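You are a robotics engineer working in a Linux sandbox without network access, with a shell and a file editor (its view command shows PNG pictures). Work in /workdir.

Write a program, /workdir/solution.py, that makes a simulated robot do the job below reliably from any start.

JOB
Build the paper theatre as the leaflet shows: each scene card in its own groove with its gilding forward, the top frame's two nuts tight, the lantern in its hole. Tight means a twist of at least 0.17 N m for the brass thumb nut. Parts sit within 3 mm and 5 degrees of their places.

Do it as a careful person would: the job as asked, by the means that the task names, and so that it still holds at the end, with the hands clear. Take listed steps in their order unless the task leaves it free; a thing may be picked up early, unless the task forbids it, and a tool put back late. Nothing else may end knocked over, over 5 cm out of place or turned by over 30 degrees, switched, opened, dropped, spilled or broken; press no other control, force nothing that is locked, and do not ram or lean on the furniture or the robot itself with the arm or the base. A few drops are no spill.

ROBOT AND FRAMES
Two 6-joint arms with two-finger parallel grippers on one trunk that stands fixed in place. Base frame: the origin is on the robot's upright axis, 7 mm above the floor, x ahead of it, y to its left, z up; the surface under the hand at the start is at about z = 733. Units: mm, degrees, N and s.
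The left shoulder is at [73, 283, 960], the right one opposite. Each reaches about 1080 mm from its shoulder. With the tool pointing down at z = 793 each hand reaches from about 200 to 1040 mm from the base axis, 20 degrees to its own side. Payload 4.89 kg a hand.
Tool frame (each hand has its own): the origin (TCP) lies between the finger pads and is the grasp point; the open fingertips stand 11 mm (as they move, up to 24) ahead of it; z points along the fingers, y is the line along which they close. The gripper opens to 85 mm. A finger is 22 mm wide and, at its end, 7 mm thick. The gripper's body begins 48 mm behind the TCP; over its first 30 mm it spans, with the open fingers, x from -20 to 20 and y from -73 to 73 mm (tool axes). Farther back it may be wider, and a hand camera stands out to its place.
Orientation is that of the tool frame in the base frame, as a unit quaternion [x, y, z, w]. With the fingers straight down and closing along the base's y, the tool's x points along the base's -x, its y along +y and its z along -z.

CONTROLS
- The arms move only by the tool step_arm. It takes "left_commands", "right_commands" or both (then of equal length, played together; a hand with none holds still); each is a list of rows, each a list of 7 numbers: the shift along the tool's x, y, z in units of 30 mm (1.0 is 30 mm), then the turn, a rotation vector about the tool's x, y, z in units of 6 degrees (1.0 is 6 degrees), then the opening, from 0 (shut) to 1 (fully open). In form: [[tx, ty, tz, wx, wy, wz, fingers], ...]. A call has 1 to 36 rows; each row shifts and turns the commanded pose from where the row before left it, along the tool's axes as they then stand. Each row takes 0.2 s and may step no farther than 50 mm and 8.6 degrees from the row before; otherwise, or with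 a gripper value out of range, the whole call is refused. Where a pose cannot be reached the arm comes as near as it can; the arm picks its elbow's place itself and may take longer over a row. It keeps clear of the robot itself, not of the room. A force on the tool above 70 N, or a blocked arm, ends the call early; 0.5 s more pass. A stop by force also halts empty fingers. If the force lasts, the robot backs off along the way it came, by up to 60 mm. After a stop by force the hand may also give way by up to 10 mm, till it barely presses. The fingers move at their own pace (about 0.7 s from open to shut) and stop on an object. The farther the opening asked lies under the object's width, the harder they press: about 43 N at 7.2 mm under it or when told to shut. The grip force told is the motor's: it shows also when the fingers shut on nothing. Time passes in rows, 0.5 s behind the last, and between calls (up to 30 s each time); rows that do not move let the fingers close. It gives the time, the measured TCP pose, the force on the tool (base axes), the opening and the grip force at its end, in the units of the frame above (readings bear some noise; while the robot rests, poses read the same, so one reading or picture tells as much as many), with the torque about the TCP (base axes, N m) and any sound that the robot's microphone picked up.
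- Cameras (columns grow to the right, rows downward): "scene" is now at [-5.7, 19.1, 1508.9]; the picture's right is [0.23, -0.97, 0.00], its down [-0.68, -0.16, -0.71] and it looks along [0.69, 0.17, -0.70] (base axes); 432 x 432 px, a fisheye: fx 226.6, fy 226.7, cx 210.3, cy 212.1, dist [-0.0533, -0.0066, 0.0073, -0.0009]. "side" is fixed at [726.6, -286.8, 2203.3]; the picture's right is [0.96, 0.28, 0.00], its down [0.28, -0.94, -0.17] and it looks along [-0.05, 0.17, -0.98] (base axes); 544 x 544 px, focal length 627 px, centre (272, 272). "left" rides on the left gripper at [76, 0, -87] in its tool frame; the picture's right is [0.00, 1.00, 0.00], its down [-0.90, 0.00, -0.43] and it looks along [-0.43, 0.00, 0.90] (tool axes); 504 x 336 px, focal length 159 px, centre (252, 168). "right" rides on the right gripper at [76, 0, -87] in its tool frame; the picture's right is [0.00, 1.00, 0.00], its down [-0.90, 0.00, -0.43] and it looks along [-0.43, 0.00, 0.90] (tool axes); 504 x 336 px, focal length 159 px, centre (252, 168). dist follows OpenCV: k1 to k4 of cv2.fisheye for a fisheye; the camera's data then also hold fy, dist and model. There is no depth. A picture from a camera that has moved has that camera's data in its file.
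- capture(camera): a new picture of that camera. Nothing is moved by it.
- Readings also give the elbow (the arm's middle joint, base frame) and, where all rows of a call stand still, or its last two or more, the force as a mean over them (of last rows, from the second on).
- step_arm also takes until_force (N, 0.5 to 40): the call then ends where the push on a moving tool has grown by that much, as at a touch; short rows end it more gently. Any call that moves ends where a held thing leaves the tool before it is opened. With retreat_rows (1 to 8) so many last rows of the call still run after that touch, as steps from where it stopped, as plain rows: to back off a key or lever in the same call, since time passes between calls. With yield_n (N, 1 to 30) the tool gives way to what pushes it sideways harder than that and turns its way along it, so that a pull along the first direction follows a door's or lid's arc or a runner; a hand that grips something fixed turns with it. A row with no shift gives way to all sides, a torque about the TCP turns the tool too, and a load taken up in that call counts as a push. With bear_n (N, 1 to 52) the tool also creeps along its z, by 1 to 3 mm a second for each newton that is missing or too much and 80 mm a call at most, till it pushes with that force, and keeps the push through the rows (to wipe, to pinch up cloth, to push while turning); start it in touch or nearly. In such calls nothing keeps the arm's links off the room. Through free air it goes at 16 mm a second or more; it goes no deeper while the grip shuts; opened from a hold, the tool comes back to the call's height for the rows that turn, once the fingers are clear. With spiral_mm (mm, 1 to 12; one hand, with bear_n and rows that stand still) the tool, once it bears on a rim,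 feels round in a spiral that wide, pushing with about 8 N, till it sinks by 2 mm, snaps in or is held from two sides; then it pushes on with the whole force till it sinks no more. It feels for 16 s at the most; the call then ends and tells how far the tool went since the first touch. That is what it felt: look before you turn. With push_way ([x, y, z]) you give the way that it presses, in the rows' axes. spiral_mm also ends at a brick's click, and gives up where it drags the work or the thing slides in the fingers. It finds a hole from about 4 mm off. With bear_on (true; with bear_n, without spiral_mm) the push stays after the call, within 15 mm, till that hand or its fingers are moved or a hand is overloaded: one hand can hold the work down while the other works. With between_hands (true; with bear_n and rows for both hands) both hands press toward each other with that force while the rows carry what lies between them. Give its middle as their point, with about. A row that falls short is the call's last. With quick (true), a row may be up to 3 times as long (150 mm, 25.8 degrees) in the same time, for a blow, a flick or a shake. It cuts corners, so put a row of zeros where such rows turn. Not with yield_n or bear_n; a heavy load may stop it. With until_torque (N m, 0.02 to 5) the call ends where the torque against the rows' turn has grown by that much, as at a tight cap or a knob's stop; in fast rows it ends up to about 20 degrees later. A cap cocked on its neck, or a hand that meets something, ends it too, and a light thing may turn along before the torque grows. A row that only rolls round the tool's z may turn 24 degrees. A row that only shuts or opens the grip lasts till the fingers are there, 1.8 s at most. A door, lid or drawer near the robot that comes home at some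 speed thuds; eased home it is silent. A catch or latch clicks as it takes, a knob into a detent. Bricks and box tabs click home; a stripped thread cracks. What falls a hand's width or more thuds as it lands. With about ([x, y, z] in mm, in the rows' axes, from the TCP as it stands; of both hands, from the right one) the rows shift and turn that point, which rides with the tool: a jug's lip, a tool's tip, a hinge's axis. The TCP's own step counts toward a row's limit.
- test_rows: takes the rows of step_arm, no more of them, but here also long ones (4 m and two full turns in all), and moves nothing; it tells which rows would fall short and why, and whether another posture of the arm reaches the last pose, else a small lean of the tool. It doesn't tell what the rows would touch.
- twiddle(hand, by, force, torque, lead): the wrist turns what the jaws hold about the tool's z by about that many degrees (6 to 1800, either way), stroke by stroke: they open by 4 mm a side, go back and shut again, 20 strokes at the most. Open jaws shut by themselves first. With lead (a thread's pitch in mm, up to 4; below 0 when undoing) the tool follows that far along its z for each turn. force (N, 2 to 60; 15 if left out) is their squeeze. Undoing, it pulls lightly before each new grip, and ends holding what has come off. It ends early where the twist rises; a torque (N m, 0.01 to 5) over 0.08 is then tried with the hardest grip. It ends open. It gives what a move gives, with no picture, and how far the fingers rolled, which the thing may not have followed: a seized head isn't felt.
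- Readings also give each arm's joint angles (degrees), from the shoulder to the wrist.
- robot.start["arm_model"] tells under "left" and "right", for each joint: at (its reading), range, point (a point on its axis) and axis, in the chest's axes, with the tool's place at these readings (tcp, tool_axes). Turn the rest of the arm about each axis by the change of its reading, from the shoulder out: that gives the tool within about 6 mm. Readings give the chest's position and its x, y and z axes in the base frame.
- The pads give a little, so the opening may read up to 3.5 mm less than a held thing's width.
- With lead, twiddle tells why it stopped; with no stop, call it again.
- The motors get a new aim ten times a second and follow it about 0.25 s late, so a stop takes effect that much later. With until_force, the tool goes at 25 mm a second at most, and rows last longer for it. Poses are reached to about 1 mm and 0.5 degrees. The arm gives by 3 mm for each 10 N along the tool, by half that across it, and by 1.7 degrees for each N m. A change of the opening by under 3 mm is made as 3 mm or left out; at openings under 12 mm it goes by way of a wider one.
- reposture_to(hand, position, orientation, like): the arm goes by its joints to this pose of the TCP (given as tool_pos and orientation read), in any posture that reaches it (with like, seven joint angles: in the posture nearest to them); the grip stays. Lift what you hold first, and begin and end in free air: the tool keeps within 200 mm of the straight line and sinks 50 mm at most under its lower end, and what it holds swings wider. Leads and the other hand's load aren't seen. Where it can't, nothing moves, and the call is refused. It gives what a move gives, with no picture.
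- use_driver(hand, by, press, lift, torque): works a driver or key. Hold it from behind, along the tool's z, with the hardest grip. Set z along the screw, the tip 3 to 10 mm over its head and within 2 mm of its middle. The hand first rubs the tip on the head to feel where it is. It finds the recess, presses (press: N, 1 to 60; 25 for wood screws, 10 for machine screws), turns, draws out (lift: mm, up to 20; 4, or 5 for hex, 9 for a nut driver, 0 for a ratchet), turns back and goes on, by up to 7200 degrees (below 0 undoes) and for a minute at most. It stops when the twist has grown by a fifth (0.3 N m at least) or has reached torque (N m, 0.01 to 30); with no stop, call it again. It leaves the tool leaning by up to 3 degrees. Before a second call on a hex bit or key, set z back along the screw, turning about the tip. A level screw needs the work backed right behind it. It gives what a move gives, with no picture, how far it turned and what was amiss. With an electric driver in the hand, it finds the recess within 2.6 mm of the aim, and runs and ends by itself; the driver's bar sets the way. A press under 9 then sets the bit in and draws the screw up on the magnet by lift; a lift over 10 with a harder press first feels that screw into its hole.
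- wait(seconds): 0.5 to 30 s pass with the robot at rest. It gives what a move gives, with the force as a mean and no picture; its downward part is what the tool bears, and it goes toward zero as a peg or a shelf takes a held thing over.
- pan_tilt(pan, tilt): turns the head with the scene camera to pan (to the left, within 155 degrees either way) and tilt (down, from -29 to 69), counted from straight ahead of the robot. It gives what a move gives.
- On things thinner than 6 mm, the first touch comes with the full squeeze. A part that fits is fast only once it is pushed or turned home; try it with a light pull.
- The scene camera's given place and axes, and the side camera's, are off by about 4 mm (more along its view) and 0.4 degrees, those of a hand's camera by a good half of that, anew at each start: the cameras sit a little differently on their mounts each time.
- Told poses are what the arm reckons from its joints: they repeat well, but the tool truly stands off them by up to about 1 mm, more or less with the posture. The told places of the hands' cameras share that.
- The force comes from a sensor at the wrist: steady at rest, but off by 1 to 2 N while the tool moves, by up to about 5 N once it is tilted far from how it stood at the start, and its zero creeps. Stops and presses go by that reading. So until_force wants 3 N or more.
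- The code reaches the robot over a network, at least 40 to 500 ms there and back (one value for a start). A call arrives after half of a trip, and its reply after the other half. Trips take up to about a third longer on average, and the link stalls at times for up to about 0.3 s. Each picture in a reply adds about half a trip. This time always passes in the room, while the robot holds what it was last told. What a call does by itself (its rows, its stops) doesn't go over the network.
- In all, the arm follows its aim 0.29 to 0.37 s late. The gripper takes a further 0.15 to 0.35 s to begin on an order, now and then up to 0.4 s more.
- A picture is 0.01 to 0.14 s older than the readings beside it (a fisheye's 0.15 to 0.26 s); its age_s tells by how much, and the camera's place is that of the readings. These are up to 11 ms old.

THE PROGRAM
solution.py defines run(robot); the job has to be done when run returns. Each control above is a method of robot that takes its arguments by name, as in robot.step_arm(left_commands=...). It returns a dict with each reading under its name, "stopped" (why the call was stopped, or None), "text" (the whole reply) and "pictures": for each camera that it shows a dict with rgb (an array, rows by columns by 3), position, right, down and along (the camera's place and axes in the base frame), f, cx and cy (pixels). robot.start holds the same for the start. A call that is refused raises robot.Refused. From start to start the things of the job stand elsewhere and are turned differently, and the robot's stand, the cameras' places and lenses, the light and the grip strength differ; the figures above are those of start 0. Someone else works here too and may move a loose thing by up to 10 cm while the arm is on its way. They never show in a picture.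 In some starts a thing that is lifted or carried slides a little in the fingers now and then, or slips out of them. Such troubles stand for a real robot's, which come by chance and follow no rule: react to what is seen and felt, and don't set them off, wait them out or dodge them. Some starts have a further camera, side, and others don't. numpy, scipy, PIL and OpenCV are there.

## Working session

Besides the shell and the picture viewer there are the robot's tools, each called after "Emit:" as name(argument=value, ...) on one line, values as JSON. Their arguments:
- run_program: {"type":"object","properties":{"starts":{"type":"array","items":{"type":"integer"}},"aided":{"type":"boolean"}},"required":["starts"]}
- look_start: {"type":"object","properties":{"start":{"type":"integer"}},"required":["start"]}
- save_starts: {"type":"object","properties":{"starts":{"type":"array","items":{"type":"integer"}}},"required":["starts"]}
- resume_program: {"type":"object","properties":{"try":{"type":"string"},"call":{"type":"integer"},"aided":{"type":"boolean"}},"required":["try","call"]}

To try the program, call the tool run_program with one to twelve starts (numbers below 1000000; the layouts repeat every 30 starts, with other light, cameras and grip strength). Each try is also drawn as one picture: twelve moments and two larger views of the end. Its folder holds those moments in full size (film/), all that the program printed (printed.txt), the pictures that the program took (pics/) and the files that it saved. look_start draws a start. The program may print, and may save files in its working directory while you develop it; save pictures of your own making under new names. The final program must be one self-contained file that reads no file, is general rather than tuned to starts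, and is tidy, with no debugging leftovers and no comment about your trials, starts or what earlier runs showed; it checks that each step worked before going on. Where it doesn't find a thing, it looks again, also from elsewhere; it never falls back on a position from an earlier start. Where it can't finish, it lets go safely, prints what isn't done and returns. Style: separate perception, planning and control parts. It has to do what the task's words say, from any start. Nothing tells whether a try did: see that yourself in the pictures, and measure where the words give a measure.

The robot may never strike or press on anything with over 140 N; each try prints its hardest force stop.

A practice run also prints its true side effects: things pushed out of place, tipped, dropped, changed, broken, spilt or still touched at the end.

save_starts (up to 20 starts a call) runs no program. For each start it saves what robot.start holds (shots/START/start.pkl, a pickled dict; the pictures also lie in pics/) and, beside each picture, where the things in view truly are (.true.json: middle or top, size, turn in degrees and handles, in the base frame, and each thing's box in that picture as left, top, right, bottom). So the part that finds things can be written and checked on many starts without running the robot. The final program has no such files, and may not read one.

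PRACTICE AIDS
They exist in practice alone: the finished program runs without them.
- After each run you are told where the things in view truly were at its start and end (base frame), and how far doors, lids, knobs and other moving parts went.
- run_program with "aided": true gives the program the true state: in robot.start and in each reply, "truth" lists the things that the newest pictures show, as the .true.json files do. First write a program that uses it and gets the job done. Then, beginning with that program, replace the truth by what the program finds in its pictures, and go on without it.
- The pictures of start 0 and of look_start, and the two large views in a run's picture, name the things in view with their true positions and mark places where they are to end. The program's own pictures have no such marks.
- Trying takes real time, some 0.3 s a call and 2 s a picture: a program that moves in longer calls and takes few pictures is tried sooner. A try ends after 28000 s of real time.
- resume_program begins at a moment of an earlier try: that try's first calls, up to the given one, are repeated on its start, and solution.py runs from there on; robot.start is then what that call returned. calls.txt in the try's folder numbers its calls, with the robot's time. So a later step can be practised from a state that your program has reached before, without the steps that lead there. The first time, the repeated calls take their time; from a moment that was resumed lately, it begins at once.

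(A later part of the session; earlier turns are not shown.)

```bash
cd /workdir && cat src/30_vision.py
```

```text
# ======================================================================================
# Perception: pictures, edge fitting and searching
# ======================================================================================


@dataclass
class View:
    """A hand camera's picture, with the tool's pose and opening at that moment."""
    image: np.ndarray
    focal: float
    centre: np.ndarray
    tool: np.ndarray
    mount: np.ndarray
    opening: float
    grey: np.ndarray = None  # the plinth's log colour as this camera shows it

    @property
    def camera(self):
        return self.tool @ self.mount

    def pixels(self, in_camera):
        return self.centre + self.focal * in_camera[..., :2] / np.maximum(in_camera[..., 2:], 1e-3)

    def sample(self, pixels):
        pixels = np.clip(pixels, -1e4, 1e4).astype(np.float32)
        return cv2.remap(self.image, pixels[..., 0], pixels[..., 1], cv2.INTER_CUBIC,
                         borderMode=cv2.BORDER_REPLICATE)

    def shows(self, points, blockers=(), fingers=True):
        """Which points of the base frame are in the picture and not hidden."""
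        in_camera = apply(inv(self.camera), points)
        pixels = self.pixels(in_camera)
        seen = (in_camera[..., 2] > 5) & (pixels > 3).all(-1)
        seen &= (pixels < np.array(self.image.shape[1::-1]) - 4).all(-1)
        if fingers:
            blockers = [*blockers, *(box.grown(1.5).moved(self.tool)
                                     for box in finger_boxes(self.opening))]
        for box in blockers:
            seen[seen] = ~box.hides(self.camera[:3, 3], points[seen])
        return seen

    def tones(self, blockers=()):
        """The picture in log colours; NaN where the gripper or a blocker shows."""
        tones = np.log(cv2.GaussianBlur(self.image, (0, 0), 0.7) + 12)
        for box in [*blockers, *moved(finger_boxes(self.opening), self.tool)]:
            points = apply(inv(self.camera), box.surface(20))
            pixels = np.clip(self.pixels(points[points[:, 2] > 5]), -5000, 5000)
            if len(pixels) > 2:
                cv2.fillConvexPoly(tones, cv2.convexHull(pixels.astype(np.int32)), (np.nan,) * 3)
        return tones

    def tones_at(self, tones, in_camera):
        pixels = np.clip(self.pixels(in_camera), -1e4, 1e4).astype(np.float32)
        return cv2.remap(tones, pixels, None, cv2.INTER_LINEAR, borderValue=(np.nan,) * 3)


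def strongest_edges(view, pixels, normals, bright, reach):
    """Offset along each normal and strength of the best edge within reach pixels."""
    at = np.arange(-reach - 1.5, reach + 1.6, 0.25)
    along = normals[:, None, ::-1] * [1, -1]
    middle = pixels[:, None] + at[:, None] * normals[:, None]
    profile = sum(view.sample(middle + k * along) for k in (-1, 0, 1)) / 3
    slope, at = profile[:, 4:] - profile[:, :-4], at[2:-2]
    strength = norm(slope, axis=2) * (slope.sum(2) * bright[:, None] >= 0)
    peak = np.zeros(strength.shape, bool)
    peak[:, 3:-3] = (strength[:, 3:-3] >= strength[:, 2:-4]) & (strength[:, 3:-3] > strength[:, 4:-2])
    merit = peak * np.sqrt(strength) * np.exp(-0.5 * (at / reach) ** 2)
    rows, best = np.arange(len(pixels)), np.clip(merit.argmax(1), 3, len(at) - 4)
    a, b, c = (strength[rows, best + k] for k in (-2, 0, 2))
    offset = at[best] + 0.5 * np.clip(0.5 * (a - c) / np.minimum(a - 2 * b + c, -1e-6), -1, 1)
    return offset, b * peak[rows, best]


@dataclass
class Fit:
    values: np.ndarray  # the unknowns
    spread: np.ndarray  # their standard deviations
    support: float  # the share of visible edge samples that found their edge
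    count: int  # the number of those samples
    pose: np.ndarray = None

    @property
    def merit(self):
        """Samples that found their edge less those that did not."""
        return self.count * (2 - 1 / max(self.support, 1e-3))


def fit_edges(views, shape, place, sigma, reaches, blockers=(), start=None):
    """Find the unknowns for which the shape's edges lie on those of the pictures.
    place(values, view) is the shape's pose; sigma says how far from 0 the unknowns may be."""
    sigma = np.asarray(sigma, float)
    values = np.zeros(len(sigma)) if start is None else np.array(start, float)
    for reach in reaches:
        matches = [match_edges(view, shape, place(values, view), reach, blockers) for view in views]
        visible = sum(match[-1] for match in matches)

        def misses(trial):
            return np.concatenate([
                (view.pixels(apply(inv(view.camera) @ place(trial, view), points)) * normals).sum(1)
                - found for view, (points, normals, found, _) in zip(views, matches)])

        for _ in range(4):
            miss = misses(values)
            slopes = np.stack([(misses(values + 0.01 * step) - miss) / 0.01
                               for step in np.eye(len(sigma))], 1)
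            scale = max(0.3, reach / 4)
            weights = 1 / (1 + (miss / scale) ** 2) / (2 * scale) ** 2
            stiffness = slopes.T @ (slopes * weights[:, None]) + np.diag(sigma ** -2)
            values = values - np.linalg.solve(stiffness, slopes.T @ (weights * miss) + values / sigma ** 2)
    count = int((np.abs(misses(values)) < getattr(shape, "leeway", 0.6)).sum())
    return Fit(values, np.sqrt(np.diag(inv(stiffness))), count / max(visible, 1), count)


def match_edges(view, shape, pose, reach, blockers):
    """The shape's visible edge samples that have an edge near them in the picture: points,
    picture normals, the found edges' places along those, and the number of visible samples."""
    eye = apply(inv(pose), view.camera[:3, 3])
    edges = shape.edges(eye)
    own = [box.grown(-0.3).moved(pose) for box in getattr(shape, "solid", shape.boxes)]
    edges = edges[view.shows(apply(pose, edges[:, :3]), [*own, *blockers], shape is not OpenHand)]
    to_camera = inv(view.camera) @ pose
    pixels = view.pixels(apply(to_camera, edges[:, :3]))
    ahead = view.pixels(apply(to_camera, edges[:, :3] + edges[:, 3:6])) - pixels
    usable = norm(ahead, axis=1) > 0.05
    edges, pixels, normals = edges[usable], pixels[usable], unit(ahead[usable])[:, ::-1] * [1, -1]
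    if not len(edges):
        return edges[:, :3], normals, np.zeros(0), 0
    offset, strength = strongest_edges(view, pixels, normals, edges[:, 6], reach)
    found = strength > 5
    return edges[found, :3], normals[found], ((pixels * normals).sum(1) + offset)[found], len(edges)


def align(views, shape, guess, sigma, reaches=(4, 2.5, 1.5, 1.5), blockers=(), pivot=(0, 0, 0)):
    """Refine a shape's pose. sigma bounds its shifts and turns in its own axes, about the pivot."""
    def place(values, _=None):
        return guess @ shift(*pivot) @ nudge(values) @ inv(shift(*pivot))

    fit = fit_edges(views, shape, place, sigma, reaches, blockers)
    fit.pose = place(fit.values)
    return fit


def calibrate_mount(views):
    """The camera's true place on the gripper, from the open gripper's own outline."""
    def place(values, view):
        return view.camera @ inv(CAMERA_MOUNT @ nudge(values))

    best = None
    for start in np.vstack([np.zeros(3), 4 * np.eye(3), -4 * np.eye(3)]):
        fit = fit_edges(views, OpenHand, place, (4, 4, 4, 0.4, 0.4, 0.4), (10, 6, 3, 1.5, 1.5),
                        start=np.r_[start, 0, 0, 0])
        if best is None or fit.support > best.support:
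            best = fit
        if best.support > 0.8:
            break
    if best.support < 0.5:
        raise Trouble("the hand camera does not show the gripper clearly")
    return CAMERA_MOUNT @ nudge(best.values)


def calibrate_roll(views, plinth):
    """How far the gripper is rolled against its readings, and the plinth's pose, from views
    of the plinth taken some way apart."""
    def place(values, view):
        unroll = view.tool @ turn(z=-values[6]) @ inv(view.tool)
        return unroll @ plinth @ nudge(values[:6])

    fit = fit_edges(views, Plinth, place, (5, 5, 8, 0.1, 0.1, 2, 0.5), (5, 3, 2, 1.5, 1.5))
    if fit.support < 0.5:
        raise Trouble("the plinth is not where it seemed to be")
    return fit.values[6], plinth @ nudge(fit.values[:6])


def contrasts(pairs, weight=1.0):
    """Probes: two points whose colours are compared, and a weight."""
    pairs = np.reshape(pairs, (-1, 6))
    return np.c_[pairs, np.full(len(pairs), weight)]


def across(edges, inside, outside, weight=1.0):
    """Probes across edge samples, from their left (as seen from above) to their right."""
    left = np.cross([0, 0, 1], edges[:, 3:6])
    return contrasts(np.c_[edges[:, :3] + inside * left, edges[:, :3] - outside * left], weight)


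def outline(corners, spacing):
    return np.vstack([line((*a, 0), (*b, 0), spacing, 10)
                      for a, b in zip(corners, corners[1:] + corners[:1])])


def towards(colour, full):
    """Rates a difference of log colours by how far it goes in one direction."""
    return lambda difference: np.clip(difference @ np.float32(colour) / full, -1, 1)


def unlike(full):
    return lambda difference: np.minimum(norm(difference, axis=-1) / full, 1)


@dataclass
class Pattern:
    """How a shape is told when it stands on the table."""
    height: float  # of its origin above the table
    probes: np.ndarray
    rate: object
    yaws: object
    step: float  # of the search
    score: float  # the least score of the probes
    play: tuple  # how far the shape may be from where the probes fit best
    merit: float  # the least merit of its edge fit


PATTERNS = {
    Plinth: Pattern(
        PLINTH_HEIGHT, across(outline(rectangle(86, 100), 25), 7, 7),
        towards((-1, -1, -1), 0.9), range(-30, 31, 4), 6, 0.4, (6, 6, 20, 0.1, 0.1, 3), 60),
    Leaflet: Pattern(
        0, np.vstack([across(line((0, 210, 0), (0, -210, 0), 28, 10), 7, 9),
                      across(Leaflet.edges(None)[::8], 7, 9)]),
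        towards((1, 1, 1), 0.9), range(-30, 31, 3), 7, 0.25, (6, 8, 1, 0.1, 2, 2), 20),
    Wall: Pattern(
        RACK_FLOOR + WALL_HEIGHT,
        np.vstack([across(line((7, -62, 0), (7, 62, 0), 16, 6), 3, 3),
                   contrasts([(3, s * 58, 0, 3, s * 66, 0) for s in (1, -1)], 3),
                   contrasts([(-4, y, 0, -4, y + 8, 0) for y in range(-48, 49, 16)], 2),
                   contrasts([(3, y, 0, 3, y + 8, 0) for y in range(-48, 49, 16)], -1.5)]),
        unlike(0.4), (0, 180), 2, 0.6, (3, 3, 2, 0.3, 1.5, 1.5), 120),
    Card: Pattern(
        RACK_FLOOR + CARD_HEIGHT,
        np.vstack([contrasts([(0, y, 0, x, y, 0) for y in range(-60, 61, 20) for x in (4.5, -4.5)]),
                   contrasts([(0, s * 63, 0, 0, s * 71, 0) for s in (1, -1)], 4),
                   contrasts([(0, y - 21, 0, 0, y, 0) for y in range(-42, 64, 21)], -2)]),
        unlike(0.45), (0,), 1.5, 0.25, (2, 4, 0.7, 0.2, 2.5, 0.5), 30),
    Frame: Pattern(
        FRAME_THICKNESS, np.vstack([across(outline(rectangle(66, 99), 28), 7, 7),
                                    across(outline(rectangle(49, 56)[::-1], 28), 7, 7)]),
        towards((1, 1, 1), 0.9), range(-90, 90, 6), 6, 0.3, (6, 6, 2, 0.2, 0.2, 5), 60),
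    Nut: Pattern(
        NUT_HEIGHT, np.vstack([across(circle(0, 0, 0, 12.5, 10), 4.5, 8),
                               across(circle(0, 0, 0, 8, 5), 0, -8)]),
        towards((0.3, 1, -1), 0.35), (0,), 2.5, 0.5, (3, 3, 1, 0.1, 0.1, 0.1), 25),
    Lantern: Pattern(
        RACK_FLOOR + LANTERN_HEIGHT,
        np.vstack([across(circle(0, 0, z, LANTERN_RADIUS, 8), 4, 4) for z in (-7, -60)]),
        towards((-1, 0, 1), 0.2), (0,), 2, 0.7, (2, 2, 1, 1, 1, 0.1), 30),
}
ROW_PLAY = 0.6  # how far a card may stand aside from where it is expected in its rack


def search(view, pattern, table, blockers, count, rows=()):
    """The poses near the camera at which a pattern's probes fit best. If points are given as
    rows, only the lines through them along the table's x are searched."""
    plane = table @ shift(z=pattern.height)
    eye = apply(inv(plane), view.camera[:3, 3])
    span = np.arange(-1.4 * eye[2], 1.4 * eye[2], pattern.step)
    lines = apply(inv(plane), rows)[:, 1] if len(rows) else eye[1] + span
    cells = np.stack(np.meshgrid(eye[0] + span, lines, [0.0]), -1).reshape(-1, 3)
    cells = cells[view.shows(apply(plane, cells), fingers=False)]
    to_camera, tones = inv(view.camera) @ plane, view.tones(blockers)
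    offsets = (cells @ to_camera[:3, :3].T).astype(np.float32)
    weights = pattern.probes[:, 6] / pattern.probes[:, 6].clip(0).sum()
    scores = np.zeros((len(pattern.yaws), len(cells)))
    for score, yaw in zip(scores, pattern.yaws):
        points = apply(to_camera @ turn(z=yaw), pattern.probes[:, :6].reshape(-1, 3))
        for first in range(0, len(cells), 8000):
            seen = view.tones_at(tones, offsets[first:first + 8000, None] + points.astype(np.float32))
            ratings = np.nan_to_num(pattern.rate(seen[:, ::2] - seen[:, 1::2]))
            score[first:first + 8000] = ratings @ weights
    best, found = scores.max(0), []
    while len(found) < count and best.max(initial=0) > pattern.score:
        i = best.argmax()
        found.append(plane @ shift(*cells[i]) @ turn(z=pattern.yaws[scores[:, i].argmax()]))
        best[(np.abs(cells - cells[i])[:, :2] < (6 * pattern.step, 15 * pattern.step)).all(1)] = -1
    return found


def rack_cover(shape, table):
    """Walls and cards stand in racks, which hide their feet."""
    cover = Box.spanning((-2000, 2000), (-2000, 2000), (0, RACK_HEIGHT)).moved(table)
    return [cover] if shape in (Wall, Card) else []


def spot(views, shape, table, blockers=(), count=3, rows=()):
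    """Fits of the things of this shape that stand on the table, the most convincing first.
    Each guess from one view has to hold up in all of them."""
    pattern, fits = PATTERNS[shape], []
    hiding, play = [*blockers, *rack_cover(shape, table)], list(pattern.play)
    if len(rows):
        play[1] = ROW_PLAY
    for view in views:
        for guess in search(view, pattern, table, blockers, count, rows):
            first = align([view], shape, guess, play, (5, 3, 2), hiding)
            if first.support > 0.45:
                fits.append(align(views, shape, first.pose, play, (3, 2, 1.5), hiding))
    distinct = []
    for fit in sorted(fits, key=lambda fit: -fit.merit):
        taken = [box for other in distinct for box in moved(shape.boxes, other.pose)]
        if fit.merit > pattern.merit and all(box.distance(fit.pose[:3, 3]) > 15 for box in taken):
            distinct.append(fit)
    return [max((align(views, shape, fit.pose @ shift(aside), play, (2, 1.5, 1.5), hiding)
                 for aside in (0, 2.5, -2.5)),  # a thin part's one edge is easily taken for the other
                key=lambda fit: fit.merit) for fit in distinct]


def colour_at(views, points):
    """The median log colour of some points of the base frame."""
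    tones = np.vstack([view.tones_at(view.tones(), apply(inv(view.camera), points)[None])[0]
                       for view in views])
    tones = tones[np.isfinite(tones[:, 0])]
    return np.median(tones, 0) if len(tones) else np.zeros(3)


def name_cards(colours, names):
    """Match cards by their colours with these names; gives (number of the card, name)."""
    misses = np.reshape(colours, (-1, 1, 3)) - [CARDS[name] for name in names]
    lightness = misses.mean(2, keepdims=True)
    distances = norm(np.dstack([misses - lightness, 0.5 * lightness]), axis=2)
    pairs = zip(*linear_sum_assignment(np.minimum(distances, 0.3) ** 2))
    return [(card, names[name]) for card, name in pairs if distances[card, name] < 0.3]


# ======================================================================================
# Perception: what is where
# ======================================================================================

SHAPES = {**dict.fromkeys(CARDS, Card), "wall": Wall, "leaflet": Leaflet, "frame": Frame,
          "lantern": Lantern, "nut": Nut}
KIT = [*SHAPES, "wall", "nut"]


@dataclass(eq=False)
class Thing:
    kind: str
    pose: np.ndarray
    merit: float = 0.0  # of its sighting; 0 if it has to be looked at again
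    colour: np.ndarray = None  # a card's, as in CARDS

    @property
    def shape(self):
        return SHAPES[self.kind]

    @property
    def boxes(self):
        return moved(self.shape.boxes, self.pose)


@dataclass
class Scene:
    plinth: np.ndarray
    loose: list = field(default_factory=list)  # things where they were last seen
    built: list = field(default_factory=list)  # parts in the theatre, in the plinth's frame
    slots: list = field(default_factory=list)  # parts as they first stood in their racks

    @property
    def table(self):
        return raised(self.plinth, -PLINTH_HEIGHT)

    @property
    def theatre(self):
        return Group([(Plinth, np.eye(4)), *((part.shape, part.pose) for part in self.built)])

    @property
    def racks(self):
        rack = Box.spanning((-24, 24), (-70, 70), (0, RACK_HEIGHT))
        return [rack.moved(raised(slot.pose, -PATTERNS[slot.shape].height))
                for slot in self.slots if slot.shape in (Wall, Card)]

    def known(self, kind):
        return [thing for thing in self.loose if thing.kind == kind]

    def resting_place(self, thing):
        """Where a thing can be put back: in its rack, or else where it was picked up."""
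        places = [slot.pose for slot in self.slots if slot.kind == thing.kind] or [level(thing.pose)]
        return min(places, key=lambda place: gap_between(place, thing.pose)[0])

    def doubt(self, thing):
        """Keep a thing that was missed, dropped or set down as one to be looked for again,
        like those beside it, which it may have pushed."""
        if thing not in self.loose:
            self.loose.append(thing)
        for other in self.loose:
            if gap_between(other.pose, thing.pose)[0] < 55:
                other.merit = 0.0

    def boxes(self, but=()):
        """The boxes of the theatre and of the loose things."""
        return moved(self.theatre.boxes, self.plinth) + [
            box for thing in self.loose if thing not in but for box in thing.boxes]

    def note(self, views, shape, rows=()):
        """Add the things of this shape that the views show, and keep the best sightings."""
        old = [thing for thing in self.loose if thing.shape is shape]
        wanted = [kind for kind in KIT if SHAPES[kind] is shape]
        for part in self.built:
            if part.shape is shape:
                wanted.remove(part.kind)
        new = []
        for fit in spot(views, shape, self.table, self.boxes(but=old), max(3, len(wanted)), rows):
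            thing = Thing(wanted[0], fit.pose, fit.merit)
            if shape is Card:
                top = apply(fit.pose, line((0, -60, 0), (0, 60, 0), 6)[:, :3])
                thing.colour = colour_at(views, top) - views[0].grey
                thing.merit *= fit.spread[1] < 0.4 and fit.merit > 40 * len(views)
            new.append(thing)
        kept = []
        for thing in sorted(new + old, key=lambda thing: -thing.merit):
            if all(gap_between(thing.pose, other.pose)[0] > 15 for other in kept):
                kept.append(thing)
        if shape is Card:
            kept = self.named(kept, wanted)
        self.loose = [thing for thing in self.loose if thing not in old] + kept[:len(wanted)]

    @staticmethod
    def named(cards, names):
        """Those of the cards that the names fit; well seen cards have the first choice."""
        named = []
        for sure in (True, False):
            group = [card for card in cards if bool(card.merit) == sure]
            left = [name for name in names if all(card.kind != name for card in named)]
            for number, name in name_cards([card.colour for card in group], left) if left else ():
                group[number].kind = name
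                named.append(group[number])
        return named

    def note_slots(self):
        self.slots = [Thing(thing.kind, level(thing.pose))
                      for thing in self.loose if thing.shape in (Wall, Card, Lantern)]

    def confirm(self, view, thing):
        """Refine a loose thing's pose from close by; False if it is not there."""
        blockers = self.boxes(but=[thing]) + rack_cover(thing.shape, self.table)
        aside = ROW_PLAY if thing.shape is Card else 3  # a card is seen edge-on
        play = np.minimum(PATTERNS[thing.shape].play, (3, aside, 0.7, 1, 1, 2))
        fit = align([view], thing.shape, thing.pose, play, blockers=blockers)
        if fit.support < 0.65 or fit.count < 15:
            return False
        thing.pose = fit.pose
        return True

    def update_plinth(self, view, blockers=()):
        fit = align([view], self.theatre, self.plinth, (2, 2, 2, 0.05, 0.05, 0.5), (3, 2, 1.5, 1.5),
                    [*blockers, *(box for thing in self.loose for box in thing.boxes)])
        if fit.support > 0.55 and fit.count > 40:
            self.plinth = level(fit.pose)
        elif fit.support < 0.4 and fit.count > 100 * fit.support:
            raise Trouble("the theatre is not where it stood")

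    def inspect(self, view, kind, seat):
        """A part's pose on the plinth, if the view shows it at or near its seat; else None."""
        shape = SHAPES[kind]
        self.update_plinth(view, moved(shape.boxes, self.plinth @ seat))
        floor = Box.spanning((-86, 86), (-100, 100), (0, 2))  # edges down there are the plinth's
        blockers = moved([*self.theatre.solid, floor], self.plinth)
        lifts = (0,) if shape in (Nut, Lantern) else (0, 6, 12)  # a small part's height is not seen
        fit = max((align([view], shape, raised(self.plinth @ seat, lift), (1, 1, 1.5, 0.5, 0.5, 0.7),
                         (3, 2, 1.5, 1.5), blockers) for lift in lifts), key=lambda fit: fit.merit)
        return inv(self.plinth) @ fit.pose if fit.support > 0.55 and fit.count > 10 else None


# How far a part may shift along and turn about the tool's axes when it slides in the fingers.
SLIDES = {Wall: (1, 0, 4, 0, 4, 0), Card: (0.8, 0, 3, 0, 4, 0), Frame: (2, 0, 4, 4, 4, 0),
          Nut: (0.3, 0, 4, 0, 0, 0), Lantern: (0.3, 0, 4, 4, 4, 0)}


def measure_in_hand(view, shape, held):
    """A part's pose in the tool frame, starting from how it was picked up; None if not seen."""
    pivot = shift(z=held[2, 3] + 5)

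    def place(values, _=None):
        return view.tool @ pivot @ nudge(values) @ inv(pivot) @ held

    fits = []
    for sunk in (0, 5):
        rough = fit_edges([view], shape, place, np.maximum(SLIDES[shape], 0.001), (9, 6, 4, 2.5),
                          start=(0, 0, sunk, 0, 0, 0))
        fits.append(fit_edges([view], shape, place, np.maximum(SLIDES[shape], 0.3), (2, 1.5, 1.5),
                              start=rough.values))
    best = max(fits, key=lambda fit: fit.merit)
    return inv(view.tool) @ place(best.values) if best.support > 0.6 else None
```

```bash
cd /workdir && cat src/40_planning.py src/50_control.py
```

```text
# ======================================================================================
# Planning: reach, clearance and the choice of hand and grasp
# ======================================================================================


class Kinematics:
    def __init__(self, start, side):
        model = start["arm_model"][side]
        chest = pose_of(np.array(start["chest axes"]).T, start["chest position"])
        real = norm(model["axis"], axis=1) > 0
        self.rest, self.limits = np.array(model["at"])[real], np.array(model["range"])[real]
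        self.points = apply(chest, model["point"])[real]
        self.axes = (np.array(model["axis"]) @ chest[:3, :3].T)[real]
        self.tool = chest @ pose_of(np.array(model["tool_axes"]).T, model["tcp"])

    def forward(self, joints):
        """The tool's pose and its Jacobian (turns weighted as at 300 mm)."""
        chain, lines = np.eye(4), []
        for axis, point, angle in zip(self.axes, self.points, joints - self.rest):
            lines.append((chain[:3, :3] @ axis, apply(chain, point)))
            chain = chain @ shift(*point) @ turn(*(axis * angle)) @ shift(*-point)
        tool = chain @ self.tool
        axes, points = map(np.array, zip(*lines))
        return tool, np.c_[np.cross(axes, tool[:3, 3] - points), 300 * axes].T

    def slack(self, goal):
        """Degrees left to the nearest joint limit, a straight elbow included; -1 if out of reach."""
        joints = self.rest.copy()
        for _ in range(30):
            tool, jacobian = self.forward(joints)
            spin = cv2.Rodrigues(goal[:3, :3] @ tool[:3, :3].T)[0].ravel()
            error = np.r_[goal[:3, 3] - tool[:3, 3], 300 * spin]
            if norm(error) < 1:
                return min((joints - self.limits[:, 0]).min(), (self.limits[:, 1] - joints).min())
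            step = np.degrees(np.linalg.solve(jacobian.T @ jacobian + 25 * np.eye(6), jacobian.T @ error))
            joints = np.clip(joints + step * min(1, 25 / np.abs(step).max()), *self.limits.T)
        return -1.0


@dataclass
class Grip:
    """How a shape is held."""
    width: float  # of the part between the pads
    opening: float  # of the fingers as they come
    release: float  # of the fingers as they leave
    depth: float  # of the fingertips below the part's top
    lift: float  # that takes the part clear of its rack and its neighbours
    places: list  # (x, y, yaw of the tool) in the part's frame
    leans: tuple
    short: float = -5.0  # the hand ends at least this far above where it would seat the part

    def fits(self, opening):
        return abs(opening - self.width) < 1.8

    def poses(self):
        """The tool's poses in the part's frame, each with its lean."""
        for (x, y, yaw), lean in itertools.product(self.places, self.leans):
            corner = 11 * np.sin(np.radians(abs(lean)))
            tips = shift(x, y, corner - self.depth) @ pointing_down(yaw, lean)
            yield tips @ shift(z=-tip_reach(self.width)), lean


GRIPS = {
    Wall: Grip(14, 34, 24, 20, 90, [(0, 28, -90), (0, -28, 90)], (0, 10, 20)),
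    Card: Grip(3, 22, 12.5, 12, 90, [(0, 15, -90), (0, -15, 90)], (0, 8), short=3),
    Frame: Grip(FRAME_BAR, 37, 27, 7.5, 40, [(x, 0, yaw) for x in (57.5, -57.5) for yaw in (90, -90)],
                (0, 8, 16, -8, -16)),
    Nut: Grip(2 * NUT_RADIUS, 42, 34, 10, 40, [(0, 0, yaw) for yaw in range(-180, 180, 15)], (0, 10, 20)),
    Lantern: Grip(2 * LANTERN_RADIUS, 35, 27, 20, 40, [(0, 0, yaw) for yaw in range(-180, 180, 30)],
                  (0, 10, 20)),
}


def heading(tool):
    """The yaw of a tool that points down; 0 has the camera on the robot's side."""
    return np.degrees(np.arctan2(-tool[0, 1], tool[1, 1]))


def hand_points(opening):
    return np.vstack([box.surface(7) for box in finger_boxes(opening) + WRIST_BOXES])


def clearance(points, pose, obstacles):
    points = apply(pose, points)
    return min((box.distance(points).min() for box in obstacles), default=np.inf)


def cruising(tool, plinth, load):
    """The same pose, high enough to take the fingers and their load (boxes in the tool frame)
    over the studs, even if the load sags."""
    hang = tip_reach(0)
    for box in load:
        corners = box.surface(np.inf) @ tool[:3, :3].T
        hang = max(hang, 8 + (0.1 * norm(corners[:, :2], axis=1) - corners[:, 2]).max())
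    return raised(tool, max(0, plinth[2, 3] + STUD_TOP + 12 + hang - tool[2, 3]))


@dataclass
class Plan:
    arm: object
    grasp: np.ndarray  # the tool in the part's frame
    seat: np.ndarray  # the part's goal in the plinth's frame
    merit: float


def plan_transfer(arms, scene, thing, seats):
    """The hand, grasp and seat that leave the most room to reach and to pass things by, or None."""
    grip, best = GRIPS[thing.shape], None
    obstacles = scene.boxes(but=[thing]) + scene.racks
    coming, leaving = hand_points(grip.opening), hand_points(grip.release)
    for grasp, lean in grip.poses():
        pick = level(thing.pose) @ grasp
        if abs(heading(pick)) > 135:
            continue
        load, room = moved(thing.shape.boxes, inv(grasp)), clearance(coming, pick, obstacles)
        for seat in seats(grasp) if room > 2 else ():
            put = scene.plinth @ seat @ grasp
            merit = min(room, 12) / 6 - abs(lean) / 10 - (abs(heading(pick)) + abs(heading(put))) / 360
            if abs(heading(put)) > 135 or (best and merit + 1.5 < best.merit):
                continue
            room_to_put = clearance(leaving, raised(put, max(grip.short, 0)), obstacles)
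            if room_to_put < -1.5:
                continue
            merit += min(room_to_put - 5, 0) / 2
            poses = [pick, put, *(cruising(pose, scene.plinth, load) for pose in (pick, put))]
            for arm in arms:
                slack = min(arm.kinematics.slack(pose) for pose in poses)
                if slack > 6 and (best is None or merit + min(slack, 45) / 30 > best.merit):
                    best = Plan(arm, grasp, seat, merit + min(slack, 45) / 30)
    return best


def plan_screwing(arms, nut):
    """The hand that best reaches straight down to a nut, and its pose there."""
    grasp = next(GRIPS[Nut].poses())[0]
    poses = [shift(*apply(nut, grasp[:3, 3])) @ pointing_down(yaw) for yaw in (0, 45, -45)]
    slack, arm, pose = max(((min(arm.kinematics.slack(pose), arm.kinematics.slack(raised(pose, 40))), arm, pose)
                            for arm in arms for pose in poses), key=lambda choice: choice[0])
    if slack < 3:
        raise Trouble("no hand reaches straight down to a nut")
    return arm, pose


def within_reach(arm, pose):
    """The pose, drawn toward the arm's shoulder as far as needed."""
    for _ in range(40):
        if arm.kinematics.slack(pose) > 10:
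            break
        pose = shift(*15 * unit((arm.kinematics.points[0] - pose[:3, 3]) * (1, 1, 0))) @ pose
    return pose


def blend(a, b, share):
    """A pose between two that point down, never turning through the back."""
    yaw = heading(a) + share * (heading(b) - heading(a))
    rest_a, rest_b = (turn(z=-heading(pose))[:3, :3] @ pose[:3, :3] for pose in (a, b))
    lean = nudge(share * six_of(pose_of(rest_a.T @ rest_b, 0)))
    place = a[:3, 3] + share * (b[:3, 3] - a[:3, 3])
    return shift(*place) @ turn(z=yaw) @ pose_of(rest_a, 0) @ lean


def route(scene, start, goal, load):
    """Poses from start to goal that go over the theatre and keep off the leaflet.
    load holds the boxes of what the hand carries, in the tool frame."""
    points = np.vstack([hand_points(40)[::6], *(box.surface(15) for box in load)])
    up, over = cruising(start, scene.plinth, load), cruising(goal, scene.plinth, load)
    leaflet = [box for thing in scene.known("leaflet") for box in thing.boxes]
    for back in range(0, 241, 40):
        way = shift(*-back * scene.plinth[:3, 0])
        stops = [up, way @ up, way @ blend(up, over, 0.5), way @ over, over]
        passed = [blend(a, b, share) for a, b in zip(stops, stops[1:]) for share in (0.25, 0.5, 0.75, 1)]
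        ends = min(clearance(points, pose, leaflet) for pose in (up, over))
        if min(clearance(points, pose, leaflet) for pose in passed) > min(20, ends - 1):
            break
    return [*stops, goal]


# ======================================================================================
# Control: one arm's moves, grips and pictures
# ======================================================================================

FULL_OPENING = 85.0
LIGHT_SQUEEZE, HARD_SQUEEZE = 15, 60  # N


@dataclass
class Hold:
    """A thing in a hand, with its pose in the tool frame as picked up and as last measured."""
    thing: Thing
    picked: np.ndarray
    measured: np.ndarray


class Arm:
    def __init__(self, robot, readings, side):
        self.robot, self.readings, self.side = robot, readings, side
        self.sign = 1 if side == "left" else -1
        self.kinematics = Kinematics(robot.start, side)
        self.mount, self.roll, self.grey = CAMERA_MOUNT, 0.0, None
        self.asked_opening = min(self.opening, FULL_OPENING)
        self.hold = None

    @property
    def load(self):
        """The boxes of what the hand carries, in the tool frame."""
        return moved(self.hold.thing.shape.boxes, self.hold.measured) if self.hold else []

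    @property
    def opening(self):
        return self.readings[f"{self.side}_grip_width"]

    @property
    def wrist(self):
        return self.readings[f"{self.side}_joint angles"][-1]

    @property
    def pose(self):
        rotation = Rotation.from_quat(self.readings[f"{self.side}_orientation"]).as_matrix()
        return pose_of(rotation, self.readings[f"{self.side}_tool_pos"]) @ turn(z=self.roll)

    def call(self, control, **arguments):
        reply = getattr(self.robot, control)(**arguments)
        self.readings.update(reply)
        return reply

    def look(self):
        picture = self.call("capture", camera=self.side)["pictures"][self.side]
        axes = np.array([picture[name] for name in ("right", "down", "along")]).T
        rotation = Rotation.from_matrix(axes @ CAMERA_MOUNT[:3, :3].T).as_matrix()
        tool = pose_of(rotation, self.pose[:3, 3]) @ turn(z=self.roll)
        centre = np.array([picture["cx"], picture["cy"]]) - 0.5
        return View(picture["rgb"].astype(np.float32), picture["f"], centre, tool, self.mount,
                    self.opening, self.grey)

    def rows_for(self, motion, stride, still=0):
        """Rows for a straight motion that is given in the gripper's axes."""
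        six = six_of(turn(z=self.roll) @ motion @ turn(z=-self.roll))
        count = int(max(1, np.ceil(norm(six[:3]) / stride), np.ceil(norm(six[3:]) / 8)))
        grip = self.asked_opening / FULL_OPENING
        rows = [[*(turn(*(six[3:] * k / count))[:3, :3].T @ six[:3] / count / 30),
                 *(six[3:] / count / 6), grip] for k in range(count)]
        return np.array(rows + [[0] * 6 + [grip]] * still).tolist()

    def play(self, rows, **options):
        """Run rows; tells why they were stopped, or None."""
        for first in range(0, len(rows), 36):
            commands = {f"{self.side}_commands": rows[first:first + 36]}
            stopped = self.call("step_arm", **commands, **options)["stopped"]
            if stopped and "left the tool" in stopped and self.hold:
                raise Slipped(f"the part slipped out of the {self.side} hand")
            if stopped:
                return stopped
        return None

    def move(self, *stops, stride=40.0):
        """Go through free air, straight from one pose to the next."""
        rows, here = [], self.pose
        for stop in stops:
            if max(gap_between(here, stop)) > 0.5:
                rows, here = rows + self.rows_for(inv(here) @ stop, stride, still=1), stop
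        stopped = self.play(rows)
        distance, angle = gap_between(self.pose, stops[-1])
        if distance > 6 or angle > 2.5:
            raise Trouble(f"the {self.side} hand did not get where it should: {stopped or 'out of reach'}")

    def settle(self, goal, within=0.25):
        """Take out the error that the readings still show. The arm ignores very small steps,
        so each correction comes with a hop."""
        for _ in range(6):
            miss = goal[:3, 3] - self.pose[:3, 3]
            if max(norm(miss[:2]), abs(miss[2]) / 3, gap_between(self.pose, goal)[1] / 0.6) < within:
                return
            self.move(raised(goal, 3), goal, stride=15)

    def lower(self, height, force, stride=1.0):
        """Go slowly down to a height of the TCP; True if a touch ended it."""
        motion = shift(*self.pose[2, :3] * (height - self.pose[2, 3]))
        return bool(self.play(self.rows_for(motion, stride), until_force=force))

    def bear(self, force, **options):
        """Push straight down with a steady force."""
        way = (turn(z=self.roll)[:3, :3] @ -self.pose[2, :3]).tolist()
        self.play(self.rows_for(np.eye(4), 1.0, still=4), bear_n=force, push_way=way, **options)

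    def sink(self, height, force=4, stride=1.0):
        """Go down to a height of the TCP, lightly pushing past what only brushes the load;
        True if something bars the way."""
        while self.pose[2, 3] > height + 1 and self.lower(height, force, stride):
            touched = self.pose[2, 3]
            if touched > height + 1:
                self.bear(5)
                if self.pose[2, 3] > touched - 1.5:
                    return True
        return False

    def grip(self, opening):
        """Drive the fingers to an opening and wait till they rest."""
        self.asked_opening = float(np.clip(opening, 0, FULL_OPENING))
        self.play(self.rows_for(np.eye(4), 1.0, still=4))

    def twiddle(self, degrees, torque, squeeze):
        """Screw a nut down till the twist reaches the torque. Tells how far the fingers rolled
        and the twist that stopped them, 0 if none did."""
        reply = self.call("twiddle", hand=self.side, by=degrees, lead=THREAD_PITCH, torque=torque,
                          force=squeeze)
        self.asked_opening = self.opening
        stopped = reply["stopped"] or ""
        slipping = re.search(r"at about ([\d.]+) N m", stopped)
        twist = float(slipping[1]) if slipping else torque * ("rose to the torque" in stopped)
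        return reply["fingers rolled"], twist

    def unwind(self, wrist):
        """Roll the tool back to a reading of the last joint."""
        sense = self.kinematics.axes[-1] @ self.kinematics.tool[:3, 2]
        half = turn(z=sense * (wrist - self.wrist) / 2)
        self.move(self.pose @ half, self.pose @ half @ half)
```

```bash
cd /workdir && cat src/60_job.py
```

```text
# ======================================================================================
# The job
# ======================================================================================

LOOKOUTS = [(x, y) for x in (-60, 130) for y in (0, 240, -240, 460, -460)]
# Shifts of the aim, try by try, for a part that does not go in.
NUDGES = ((0, 0), (0, 0), (0.7, 0), (-0.7, 0), (0, 1), (0, -1), (0, 2.2), (0, -2.2))


class Job:
    def __init__(self, robot):
        readings = dict(robot.start)
        self.arms = [Arm(robot, readings, side) for side in ("right", "left")]
        self.scene = None

    # ---- getting about ----

    def park(self, arm):
        spot_aside = shift(430, arm.sign * 520, self.scene.plinth[2, 3] + 300) @ pointing_down()
        if gap_between(arm.pose, spot_aside)[0] > 20:
            arm.move(*route(self.scene, arm.pose, spot_aside, arm.load))

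    def travel(self, arm, goal):
        """Take one hand to a pose, with the other out of its way."""
        self.park(next(other for other in self.arms if other is not arm))
        arm.move(*route(self.scene, arm.pose, goal, arm.load))

    def look_from(self, arm, x, y, z, lean=0.0):
        """A picture with the TCP as near to this place over the plinth as the arm reaches."""
        self.travel(arm, within_reach(arm, self.scene.plinth @ shift(x, y, z) @ pointing_down(0, lean)))
        return arm.look()

    def arm_for(self, x, y, z, rather):
        """The arm that reaches this place over the plinth; if both or neither do, the one given."""
        place = self.scene.plinth @ shift(x, y, z) @ pointing_down()
        return max((rather, *self.arms), key=lambda arm: arm.kinematics.slack(place) > 10)

    def withdraw(self):
        """Put back what is still held and take both hands out of the way."""
        for arm in self.arms:
            if arm.hold:
                self.set_down(arm)
        for arm in self.arms:
            self.park(arm)

    # ---- finding things ----

    def find_plinth(self):
        table = shift(z=735)
        for lookout in (None, (650, -60), (500, 200), (500, -300)):
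            for arm in self.arms:
                home = arm.pose
                if lookout:
                    arm.move(shift(*lookout, 1080) @ pointing_down())
                view = arm.look()
                arm.mount = view.mount = calibrate_mount([view])
                arm.move(home)
                for fit in spot([view], Plinth, table):
                    return level(fit.pose)
        raise Trouble("the plinth was not found")

    def survey(self):
        for arm in self.arms:
            arm.grip(FULL_OPENING)
        scene = self.scene = Scene(self.find_plinth())
        for arm in self.arms:
            views = [self.look_from(arm, x, arm.sign * y, z)
                     for x, y, z in ((20, 60, 190), (-100, 235, 150), (-20, 235, 155), (50, 235, 150))]
            arm.mount = calibrate_mount(views)
            for view in views:
                view.mount = arm.mount
            arm.roll, plinth = calibrate_roll(views, scene.plinth)
            for view in views:
                view.tool = view.tool @ turn(z=arm.roll)
            arm.grey = colour_at(views, apply(plinth, line((-40, 0, 0), (60, 0, 0), 8)[:, :3]))
            for view in views:
                view.grey = arm.grey
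            scene.plinth = level(plinth)
            scene.note(views, Wall)
            scene.note(views, Card, rows=[wall.pose[:3, 3] for wall in scene.known("wall")])
            if not scene.known("leaflet"):
                scene.note([self.look_from(arm, 0, arm.sign * 40, 190, 25)], Leaflet)
            for shape in (Frame, Lantern, Nut):
                scene.note(views, shape)
        scene.note_slots()

    def locate(self, kind, near):
        """The loose thing of a kind that is nearest to a place. If that is in doubt or unknown,
        looks where it was last, and then all round."""
        scene = self.scene

        def nearest(things):
            return min(things, key=lambda thing: norm(thing.pose[:3, 3] - near), default=None)

        thing = nearest(scene.known(kind))
        if thing and thing.merit:
            return thing
        last = apply(inv(scene.plinth), thing.pose[:3, 3] if thing else near)[:2]
        for x, y in [last - (20, 0), *sorted(LOOKOUTS, key=lambda place: norm(place - last))]:
            arm = self.arm_for(x + 40, y, 190, rather=self.arms[int(y > 0)])
            arm.grip(FULL_OPENING)
            views = [self.look_from(arm, x, y, 190), self.look_from(arm, x + 40, y + 30, 160)]
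            scene.note(views, SHAPES[kind])
            thing = nearest(thing for thing in scene.known(kind) if thing.merit)
            if thing:
                return thing
        raise Trouble("the part was not found")

    # ---- picking up and setting down ----

    @staticmethod
    def take(arm, thing, goal, grasp):
        """Close the fingers on a thing at a pose of the tool and lift it; False if that failed."""
        grip, opening = GRIPS[thing.shape], arm.asked_opening
        arm.move(raised(goal, grip.depth + 8))
        arm.settle(raised(goal, grip.depth + 8), 0.6)
        if not arm.lower(goal[2, 3], 5, 2.5) or arm.pose[2, 3] < goal[2, 3] + 2:
            arm.grip(0)
            if grip.fits(arm.opening):
                off = six_of(inv(arm.pose) @ goal)
                picked = shift(off[0], 0, off[2]) @ inv(grasp)
                arm.hold = Hold(thing, picked, picked)
                arm.move(raised(arm.pose, grip.lift), stride=6)
                return True
            arm.grip(opening)
        arm.move(raised(goal, 45))
        return False

    def pick(self, thing, plan):
        """Look at a loose thing from close by and take it; False if that failed."""
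        arm = plan.arm
        arm.grip(GRIPS[thing.shape].opening)
        self.travel(arm, raised(level(thing.pose) @ plan.grasp, 45))
        there = self.scene.confirm(arm.look(), thing) or thing.shape is Card
        self.scene.loose.remove(thing)
        if not there or not self.take(arm, thing, level(thing.pose) @ plan.grasp, plan.grasp):
            return False
        if thing.shape in (Frame, Nut) and not self.check_hold(arm, arm.look()):
            self.set_down(arm)  # it was shifted after the look
        return arm.hold is not None

    @staticmethod
    def check_hold(arm, view):
        """See how the held part lies in the fingers now; False if it is not seen there."""
        hold = arm.hold
        if not GRIPS[hold.thing.shape].fits(arm.opening):
            raise Slipped(f"the part slipped out of the {arm.side} hand")
        measured = measure_in_hand(view, hold.thing.shape, hold.picked)
        if measured is not None:
            hold.measured = measured
        return measured is not None

    @staticmethod
    def let_go(arm):
        arm.grip(GRIPS[arm.hold.thing.shape].release)
        arm.hold = None
        arm.move(raised(arm.pose, 30), stride=8)

    def set_down(self, arm, place=None):
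        """Set the held thing down, by default where it came from."""
        hold = arm.hold
        hold.thing.pose = place = self.scene.resting_place(hold.thing) if place is None else place
        self.travel(arm, raised(place @ inv(hold.measured), 45))
        self.check_hold(arm, arm.look())
        for dx in (0, 0.8, -0.8, 1.6, -1.6, 2.4, -2.4):  # feeling for the rack's slot
            goal = place @ shift(dx) @ inv(hold.measured)
            arm.settle(raised(goal, 25))
            arm.sink(goal[2, 3] - 3)
            if arm.pose[2, 3] < goal[2, 3] + 8:
                break
        self.let_go(arm)

    def bring_nearer(self, thing):
        """Set a nut down in front of the plinth, where both hands reach."""
        scene, height = self.scene, NUT_HEIGHT - PLINTH_HEIGHT
        spots = [shift(-135, y, height) for y in (0, -50, 50)]
        free = [spot for spot in spots if clearance(spot[None, :3, 3], scene.plinth, scene.boxes()) > 35]
        plan = thing.shape is Nut and plan_transfer(self.arms, scene, thing, facing_robot(free))
        if not plan:
            raise Trouble("the part cannot be reached")
        if self.pick(thing, plan):
            self.set_down(plan.arm, scene.plinth @ plan.seat)

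    # ---- putting in ----

    def line_up(self, arm, seat, entry, aside):
        """Bring the held part over its seat, a little above where it enters, and tell the tool's
        pose that seats it. The first look is from aside, where the part hides less of the theatre."""
        scene, hold = self.scene, arm.hold
        over = scene.plinth @ shift(y=aside) @ seat @ inv(hold.measured)
        self.travel(arm, cruising(over, scene.plinth, arm.load))
        view = arm.look()
        self.check_hold(arm, view)
        scene.update_plinth(view, moved(arm.load, view.tool))
        hover = raised(scene.plinth @ seat @ inv(hold.measured), entry + 13)
        arm.move(cruising(hover, scene.plinth, arm.load), hover, stride=15)
        view = arm.look()
        if hold.thing.shape not in (Wall, Card):  # their edges now mingle with the theatre's
            self.check_hold(arm, view)
        scene.update_plinth(view, moved(arm.load, view.tool))
        return scene.plinth @ seat @ inv(hold.measured)

    def insert(self, arm, seat, entry, aside):
        """Lower the held part into its seat, which it enters so far above; False if it won't go."""
        shape = arm.hold.thing.shape
        for attempt, (dx, dy) in enumerate(NUDGES):
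            goal = self.line_up(arm, seat, entry, aside)
            goal = shift(*self.scene.plinth[:3, :3] @ (dx, dy, 0)) @ goal
            as_picked = (self.scene.plinth @ seat @ inv(arm.hold.picked))[2, 3]
            goal[2, 3] = seated = max(goal[2, 3], as_picked)
            arm.settle(raised(goal, entry + 8))
            if arm.sink(seated + max(entry - 7, 2)):
                if attempt == 0 or shape not in (Nut, Lantern):
                    continue
                arm.bear(8, spiral_mm=4)
            if not arm.sink(seated + 9, 6, 4.0):
                arm.sink(as_picked + GRIPS[shape].short)
            if arm.pose[2, 3] < seated + (12 if shape is Card else 3.5):
                return True
        return False

    def feel_top(self, arm, seat):
        """Press lightly on a part with shut fingers; tells how far above its seat its top is."""
        top = apply(self.scene.plinth @ seat, (0, 0, tip_reach(0)))
        touch = shift(*top) @ pointing_down(heading(arm.pose))
        arm.grip(0)
        arm.move(raised(touch, 16), stride=15)
        for _ in range(4):
            arm.lower(top[2] - 3.5, 3)
            height = arm.pose[2, 3] - top[2]
            if height < 1.5:
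                break
        arm.move(raised(touch, 30), stride=15)
        return height

    def check_seated(self, arm, kind, seat):
        """The pose in which a part stands in the theatre; None if it is not in its seat."""
        if SHAPES[kind] is Card:
            return seat if abs(self.feel_top(arm, seat)) < 2.5 else None
        x, y = seat[:2, 3]
        for dx, dy, z in ((30, -0.4 * y, 160), (0, 0, 190), (-30, -0.7 * y, 160)):
            arm = self.arm_for(x + dx, y + dy, z, rather=arm)
            pose = self.scene.inspect(self.look_from(arm, x + dx, y + dy, z), kind, seat)
            if pose is not None and (np.abs(pose[:3, 3] - seat[:3, 3]) < (2, 2, 3)).all():
                return shift(*pose[:2, 3], seat[2, 3]) @ turn(z=yaw_of(pose))
        return None

    def put_in(self, plan, entry, aside):
        """Seat the held part and let go of it; if it then sits wrong, take it again and start over.
        False if it would not go in and was put back."""
        arm, thing = plan.arm, plan.arm.hold.thing
        for _ in range(4):
            if not self.insert(arm, plan.seat, entry, aside):
                self.set_down(arm)
                return False
            released = arm.pose
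            self.let_go(arm)
            pose = self.check_seated(arm, thing.kind, plan.seat)
            if pose is not None:
                self.scene.built.append(Thing(thing.kind, pose))
                return True
            arm.grip(GRIPS[thing.shape].release)
            self.travel(arm, raised(released, 45))
            if not self.take(arm, thing, released, plan.grasp):
                break
        raise Trouble("the part does not sit in its place")

    def fit(self, kind, seats, entry, aside):
        """Fetch a part and put it in one of seats(grasp), which it enters so far above.
        aside(plan) tells where to look from before."""
        scene = self.scene
        for _ in range(8):
            thing = self.locate(kind, apply(scene.plinth, seats(np.eye(4))[0][:3, 3]))
            plan = plan_transfer(self.arms, scene, thing, seats)
            if plan and thing.shape is Frame:  # in the hand, it will hide the theatre
                self.travel(plan.arm, raised(scene.plinth @ plan.seat @ plan.grasp, 45))
                scene.update_plinth(plan.arm.look())
            try:
                if plan is None:
                    self.bring_nearer(thing)
                elif self.pick(thing, plan) and self.put_in(plan, entry, aside(plan)):
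                    return
            except Slipped:
                arm = next(arm for arm in self.arms if arm.hold)
                thing.pose[:2, 3] = (arm.pose @ arm.hold.measured)[:2, 3]
                arm.hold = None
            scene.doubt(thing)
        raise Trouble("the part could not be put in")

    def fit_wall(self, side):
        seat = shift(STAGE_X, side * WALL_Y, WALL_TOP) @ turn(z=90 * side)
        self.fit("wall", lambda grasp: [seat], WALL_HEIGHT - WALL_TOP, lambda plan: -25 * side)

    def fit_card(self, name):
        x = GROOVE_PITCH * (3 - list(CARDS).index(name))
        walls = [part.pose for part in self.scene.built if part.shape is Wall]
        right, left = sorted((apply(wall, (-1, -x * np.sign(wall[1, 3]), 0)) for wall in walls), key=lambda end: end[1])
        yaw = np.degrees(np.arctan2(right[0] - left[0], left[1] - right[1]))
        seat = shift(*(left + right)[:2] / 2, CARD_HEIGHT) @ turn(z=yaw)
        self.fit(name, lambda grasp: [seat], WALL_TOP, lambda plan: -25 * np.sign(plan.grasp[1, 0]))

    def fit_frame(self):
        seats = [shift(STAGE_X, 0, FRAME_TOP) @ turn(z=yaw) for yaw in (0, 180)]
        self.fit("frame", lambda grasp: seats, STUD_TOP - WALL_TOP, lambda plan: 0)

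    def fit_nut(self, side):
        top = FRAME_TOP + THREAD_TURNS * THREAD_PITCH + NUT_HEIGHT
        self.fit("nut", facing_robot([shift(STAGE_X, side * STUD_Y, top)]),
                 STUD_TOP + NUT_HEIGHT - top, lambda plan: -25 * side)

    def fit_lantern(self):
        seat = shift(*LANTERN_HOLE, LANTERN_HEIGHT - LANTERN_PEG)
        self.fit("lantern", facing_robot([seat]), LANTERN_PEG, lambda plan: -25)

    # ---- the nuts ----

    def screw(self, nut, turns, squeeze):
        """Screw a nut down by so many turns, or till it is tight; tells whether it is."""
        scene, lowest = self.scene, FRAME_TOP + NUT_HEIGHT
        arm, pose = plan_screwing(self.arms, scene.plinth @ nut.pose)
        arm.grip(GRIPS[Nut].opening)
        self.travel(arm, raised(pose, 35))
        scene.update_plinth(arm.look())
        pose = shift(*apply(scene.plinth, nut.pose[:3, 3])[:2] - pose[:2, 3], 0) @ pose
        arm.settle(raised(pose, 15), 0.6)
        wrist, offset, tight = arm.wrist, pose[2, 3] - nut.pose[2, 3], False
        for left in range(360 * turns, 0, -720):
            arm.move(pose_of(arm.pose[:3, :3], (*pose[:2, 3], offset + nut.pose[2, 3])), stride=6)
            rolled, twist = arm.twiddle(min(left, 720), TIGHT, squeeze)
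            nut.pose[2, 3] = max(lowest, nut.pose[2, 3] - THREAD_PITCH * rolled / 360)
            if twist >= TIGHT:
                nut.pose[2, 3], tight = lowest, True
                arm.twiddle(90, TIGHTEST, HARD_SQUEEZE)
                break
        arm.move(raised(arm.pose, 30), stride=10)
        arm.unwind(wrist)
        return tight

    def tighten_nuts(self):
        """The studs stand outside the walls, so that one nut alone would lever the frame up.
        Both are run down to a turn short, and then tightened in turn, twice over."""
        first, second = (part for part in self.scene.built if part.shape is Nut)
        for nut in (first, second):
            self.screw(nut, int(THREAD_TURNS) - 1, LIGHT_SQUEEZE)
        tight = {}
        for count, nut in enumerate((second, first) * 3, 1):
            tight[nut] = self.screw(nut, 5, HARD_SQUEEZE)
            if count >= 4 and all(tight.values()):
                return
        raise Trouble("a nut turns without getting tight")


def facing_robot(seats):
    """Seats for a round part, turned so that the hand comes from the robot's side."""
    return lambda grasp: [seat @ turn(z=yaw - heading(grasp))
                          for seat in seats for yaw in (0, 30, -30, 60, -60)]


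def run(robot):
    job = Job(robot)
    steps = [("finding the parts", job.survey),
             ("the left wall", job.fit_wall, 1),
             ("the right wall", job.fit_wall, -1),
             *((f"the {name} card", job.fit_card, name) for name in CARDS),
             ("the top frame", job.fit_frame),
             ("the right nut", job.fit_nut, -1),
             ("the left nut", job.fit_nut, 1),
             ("tightening the nuts", job.tighten_nuts),
             ("the lantern", job.fit_lantern)]
    for done, (title, step, *arguments) in enumerate(steps):
        try:
            step(*arguments)
        except (Trouble, robot.Refused) as trouble:
            print(f"Stopped at {title}: {trouble}.")
            print(f"Not done: {', '.join(title for title, *_ in steps[done:])}.")
            break
    else:
        print("The theatre is built.")
    try:
        job.withdraw()
    except (Trouble, robot.Refused) as trouble:
        print(f"The hands could not be cleared: {trouble}.")
```

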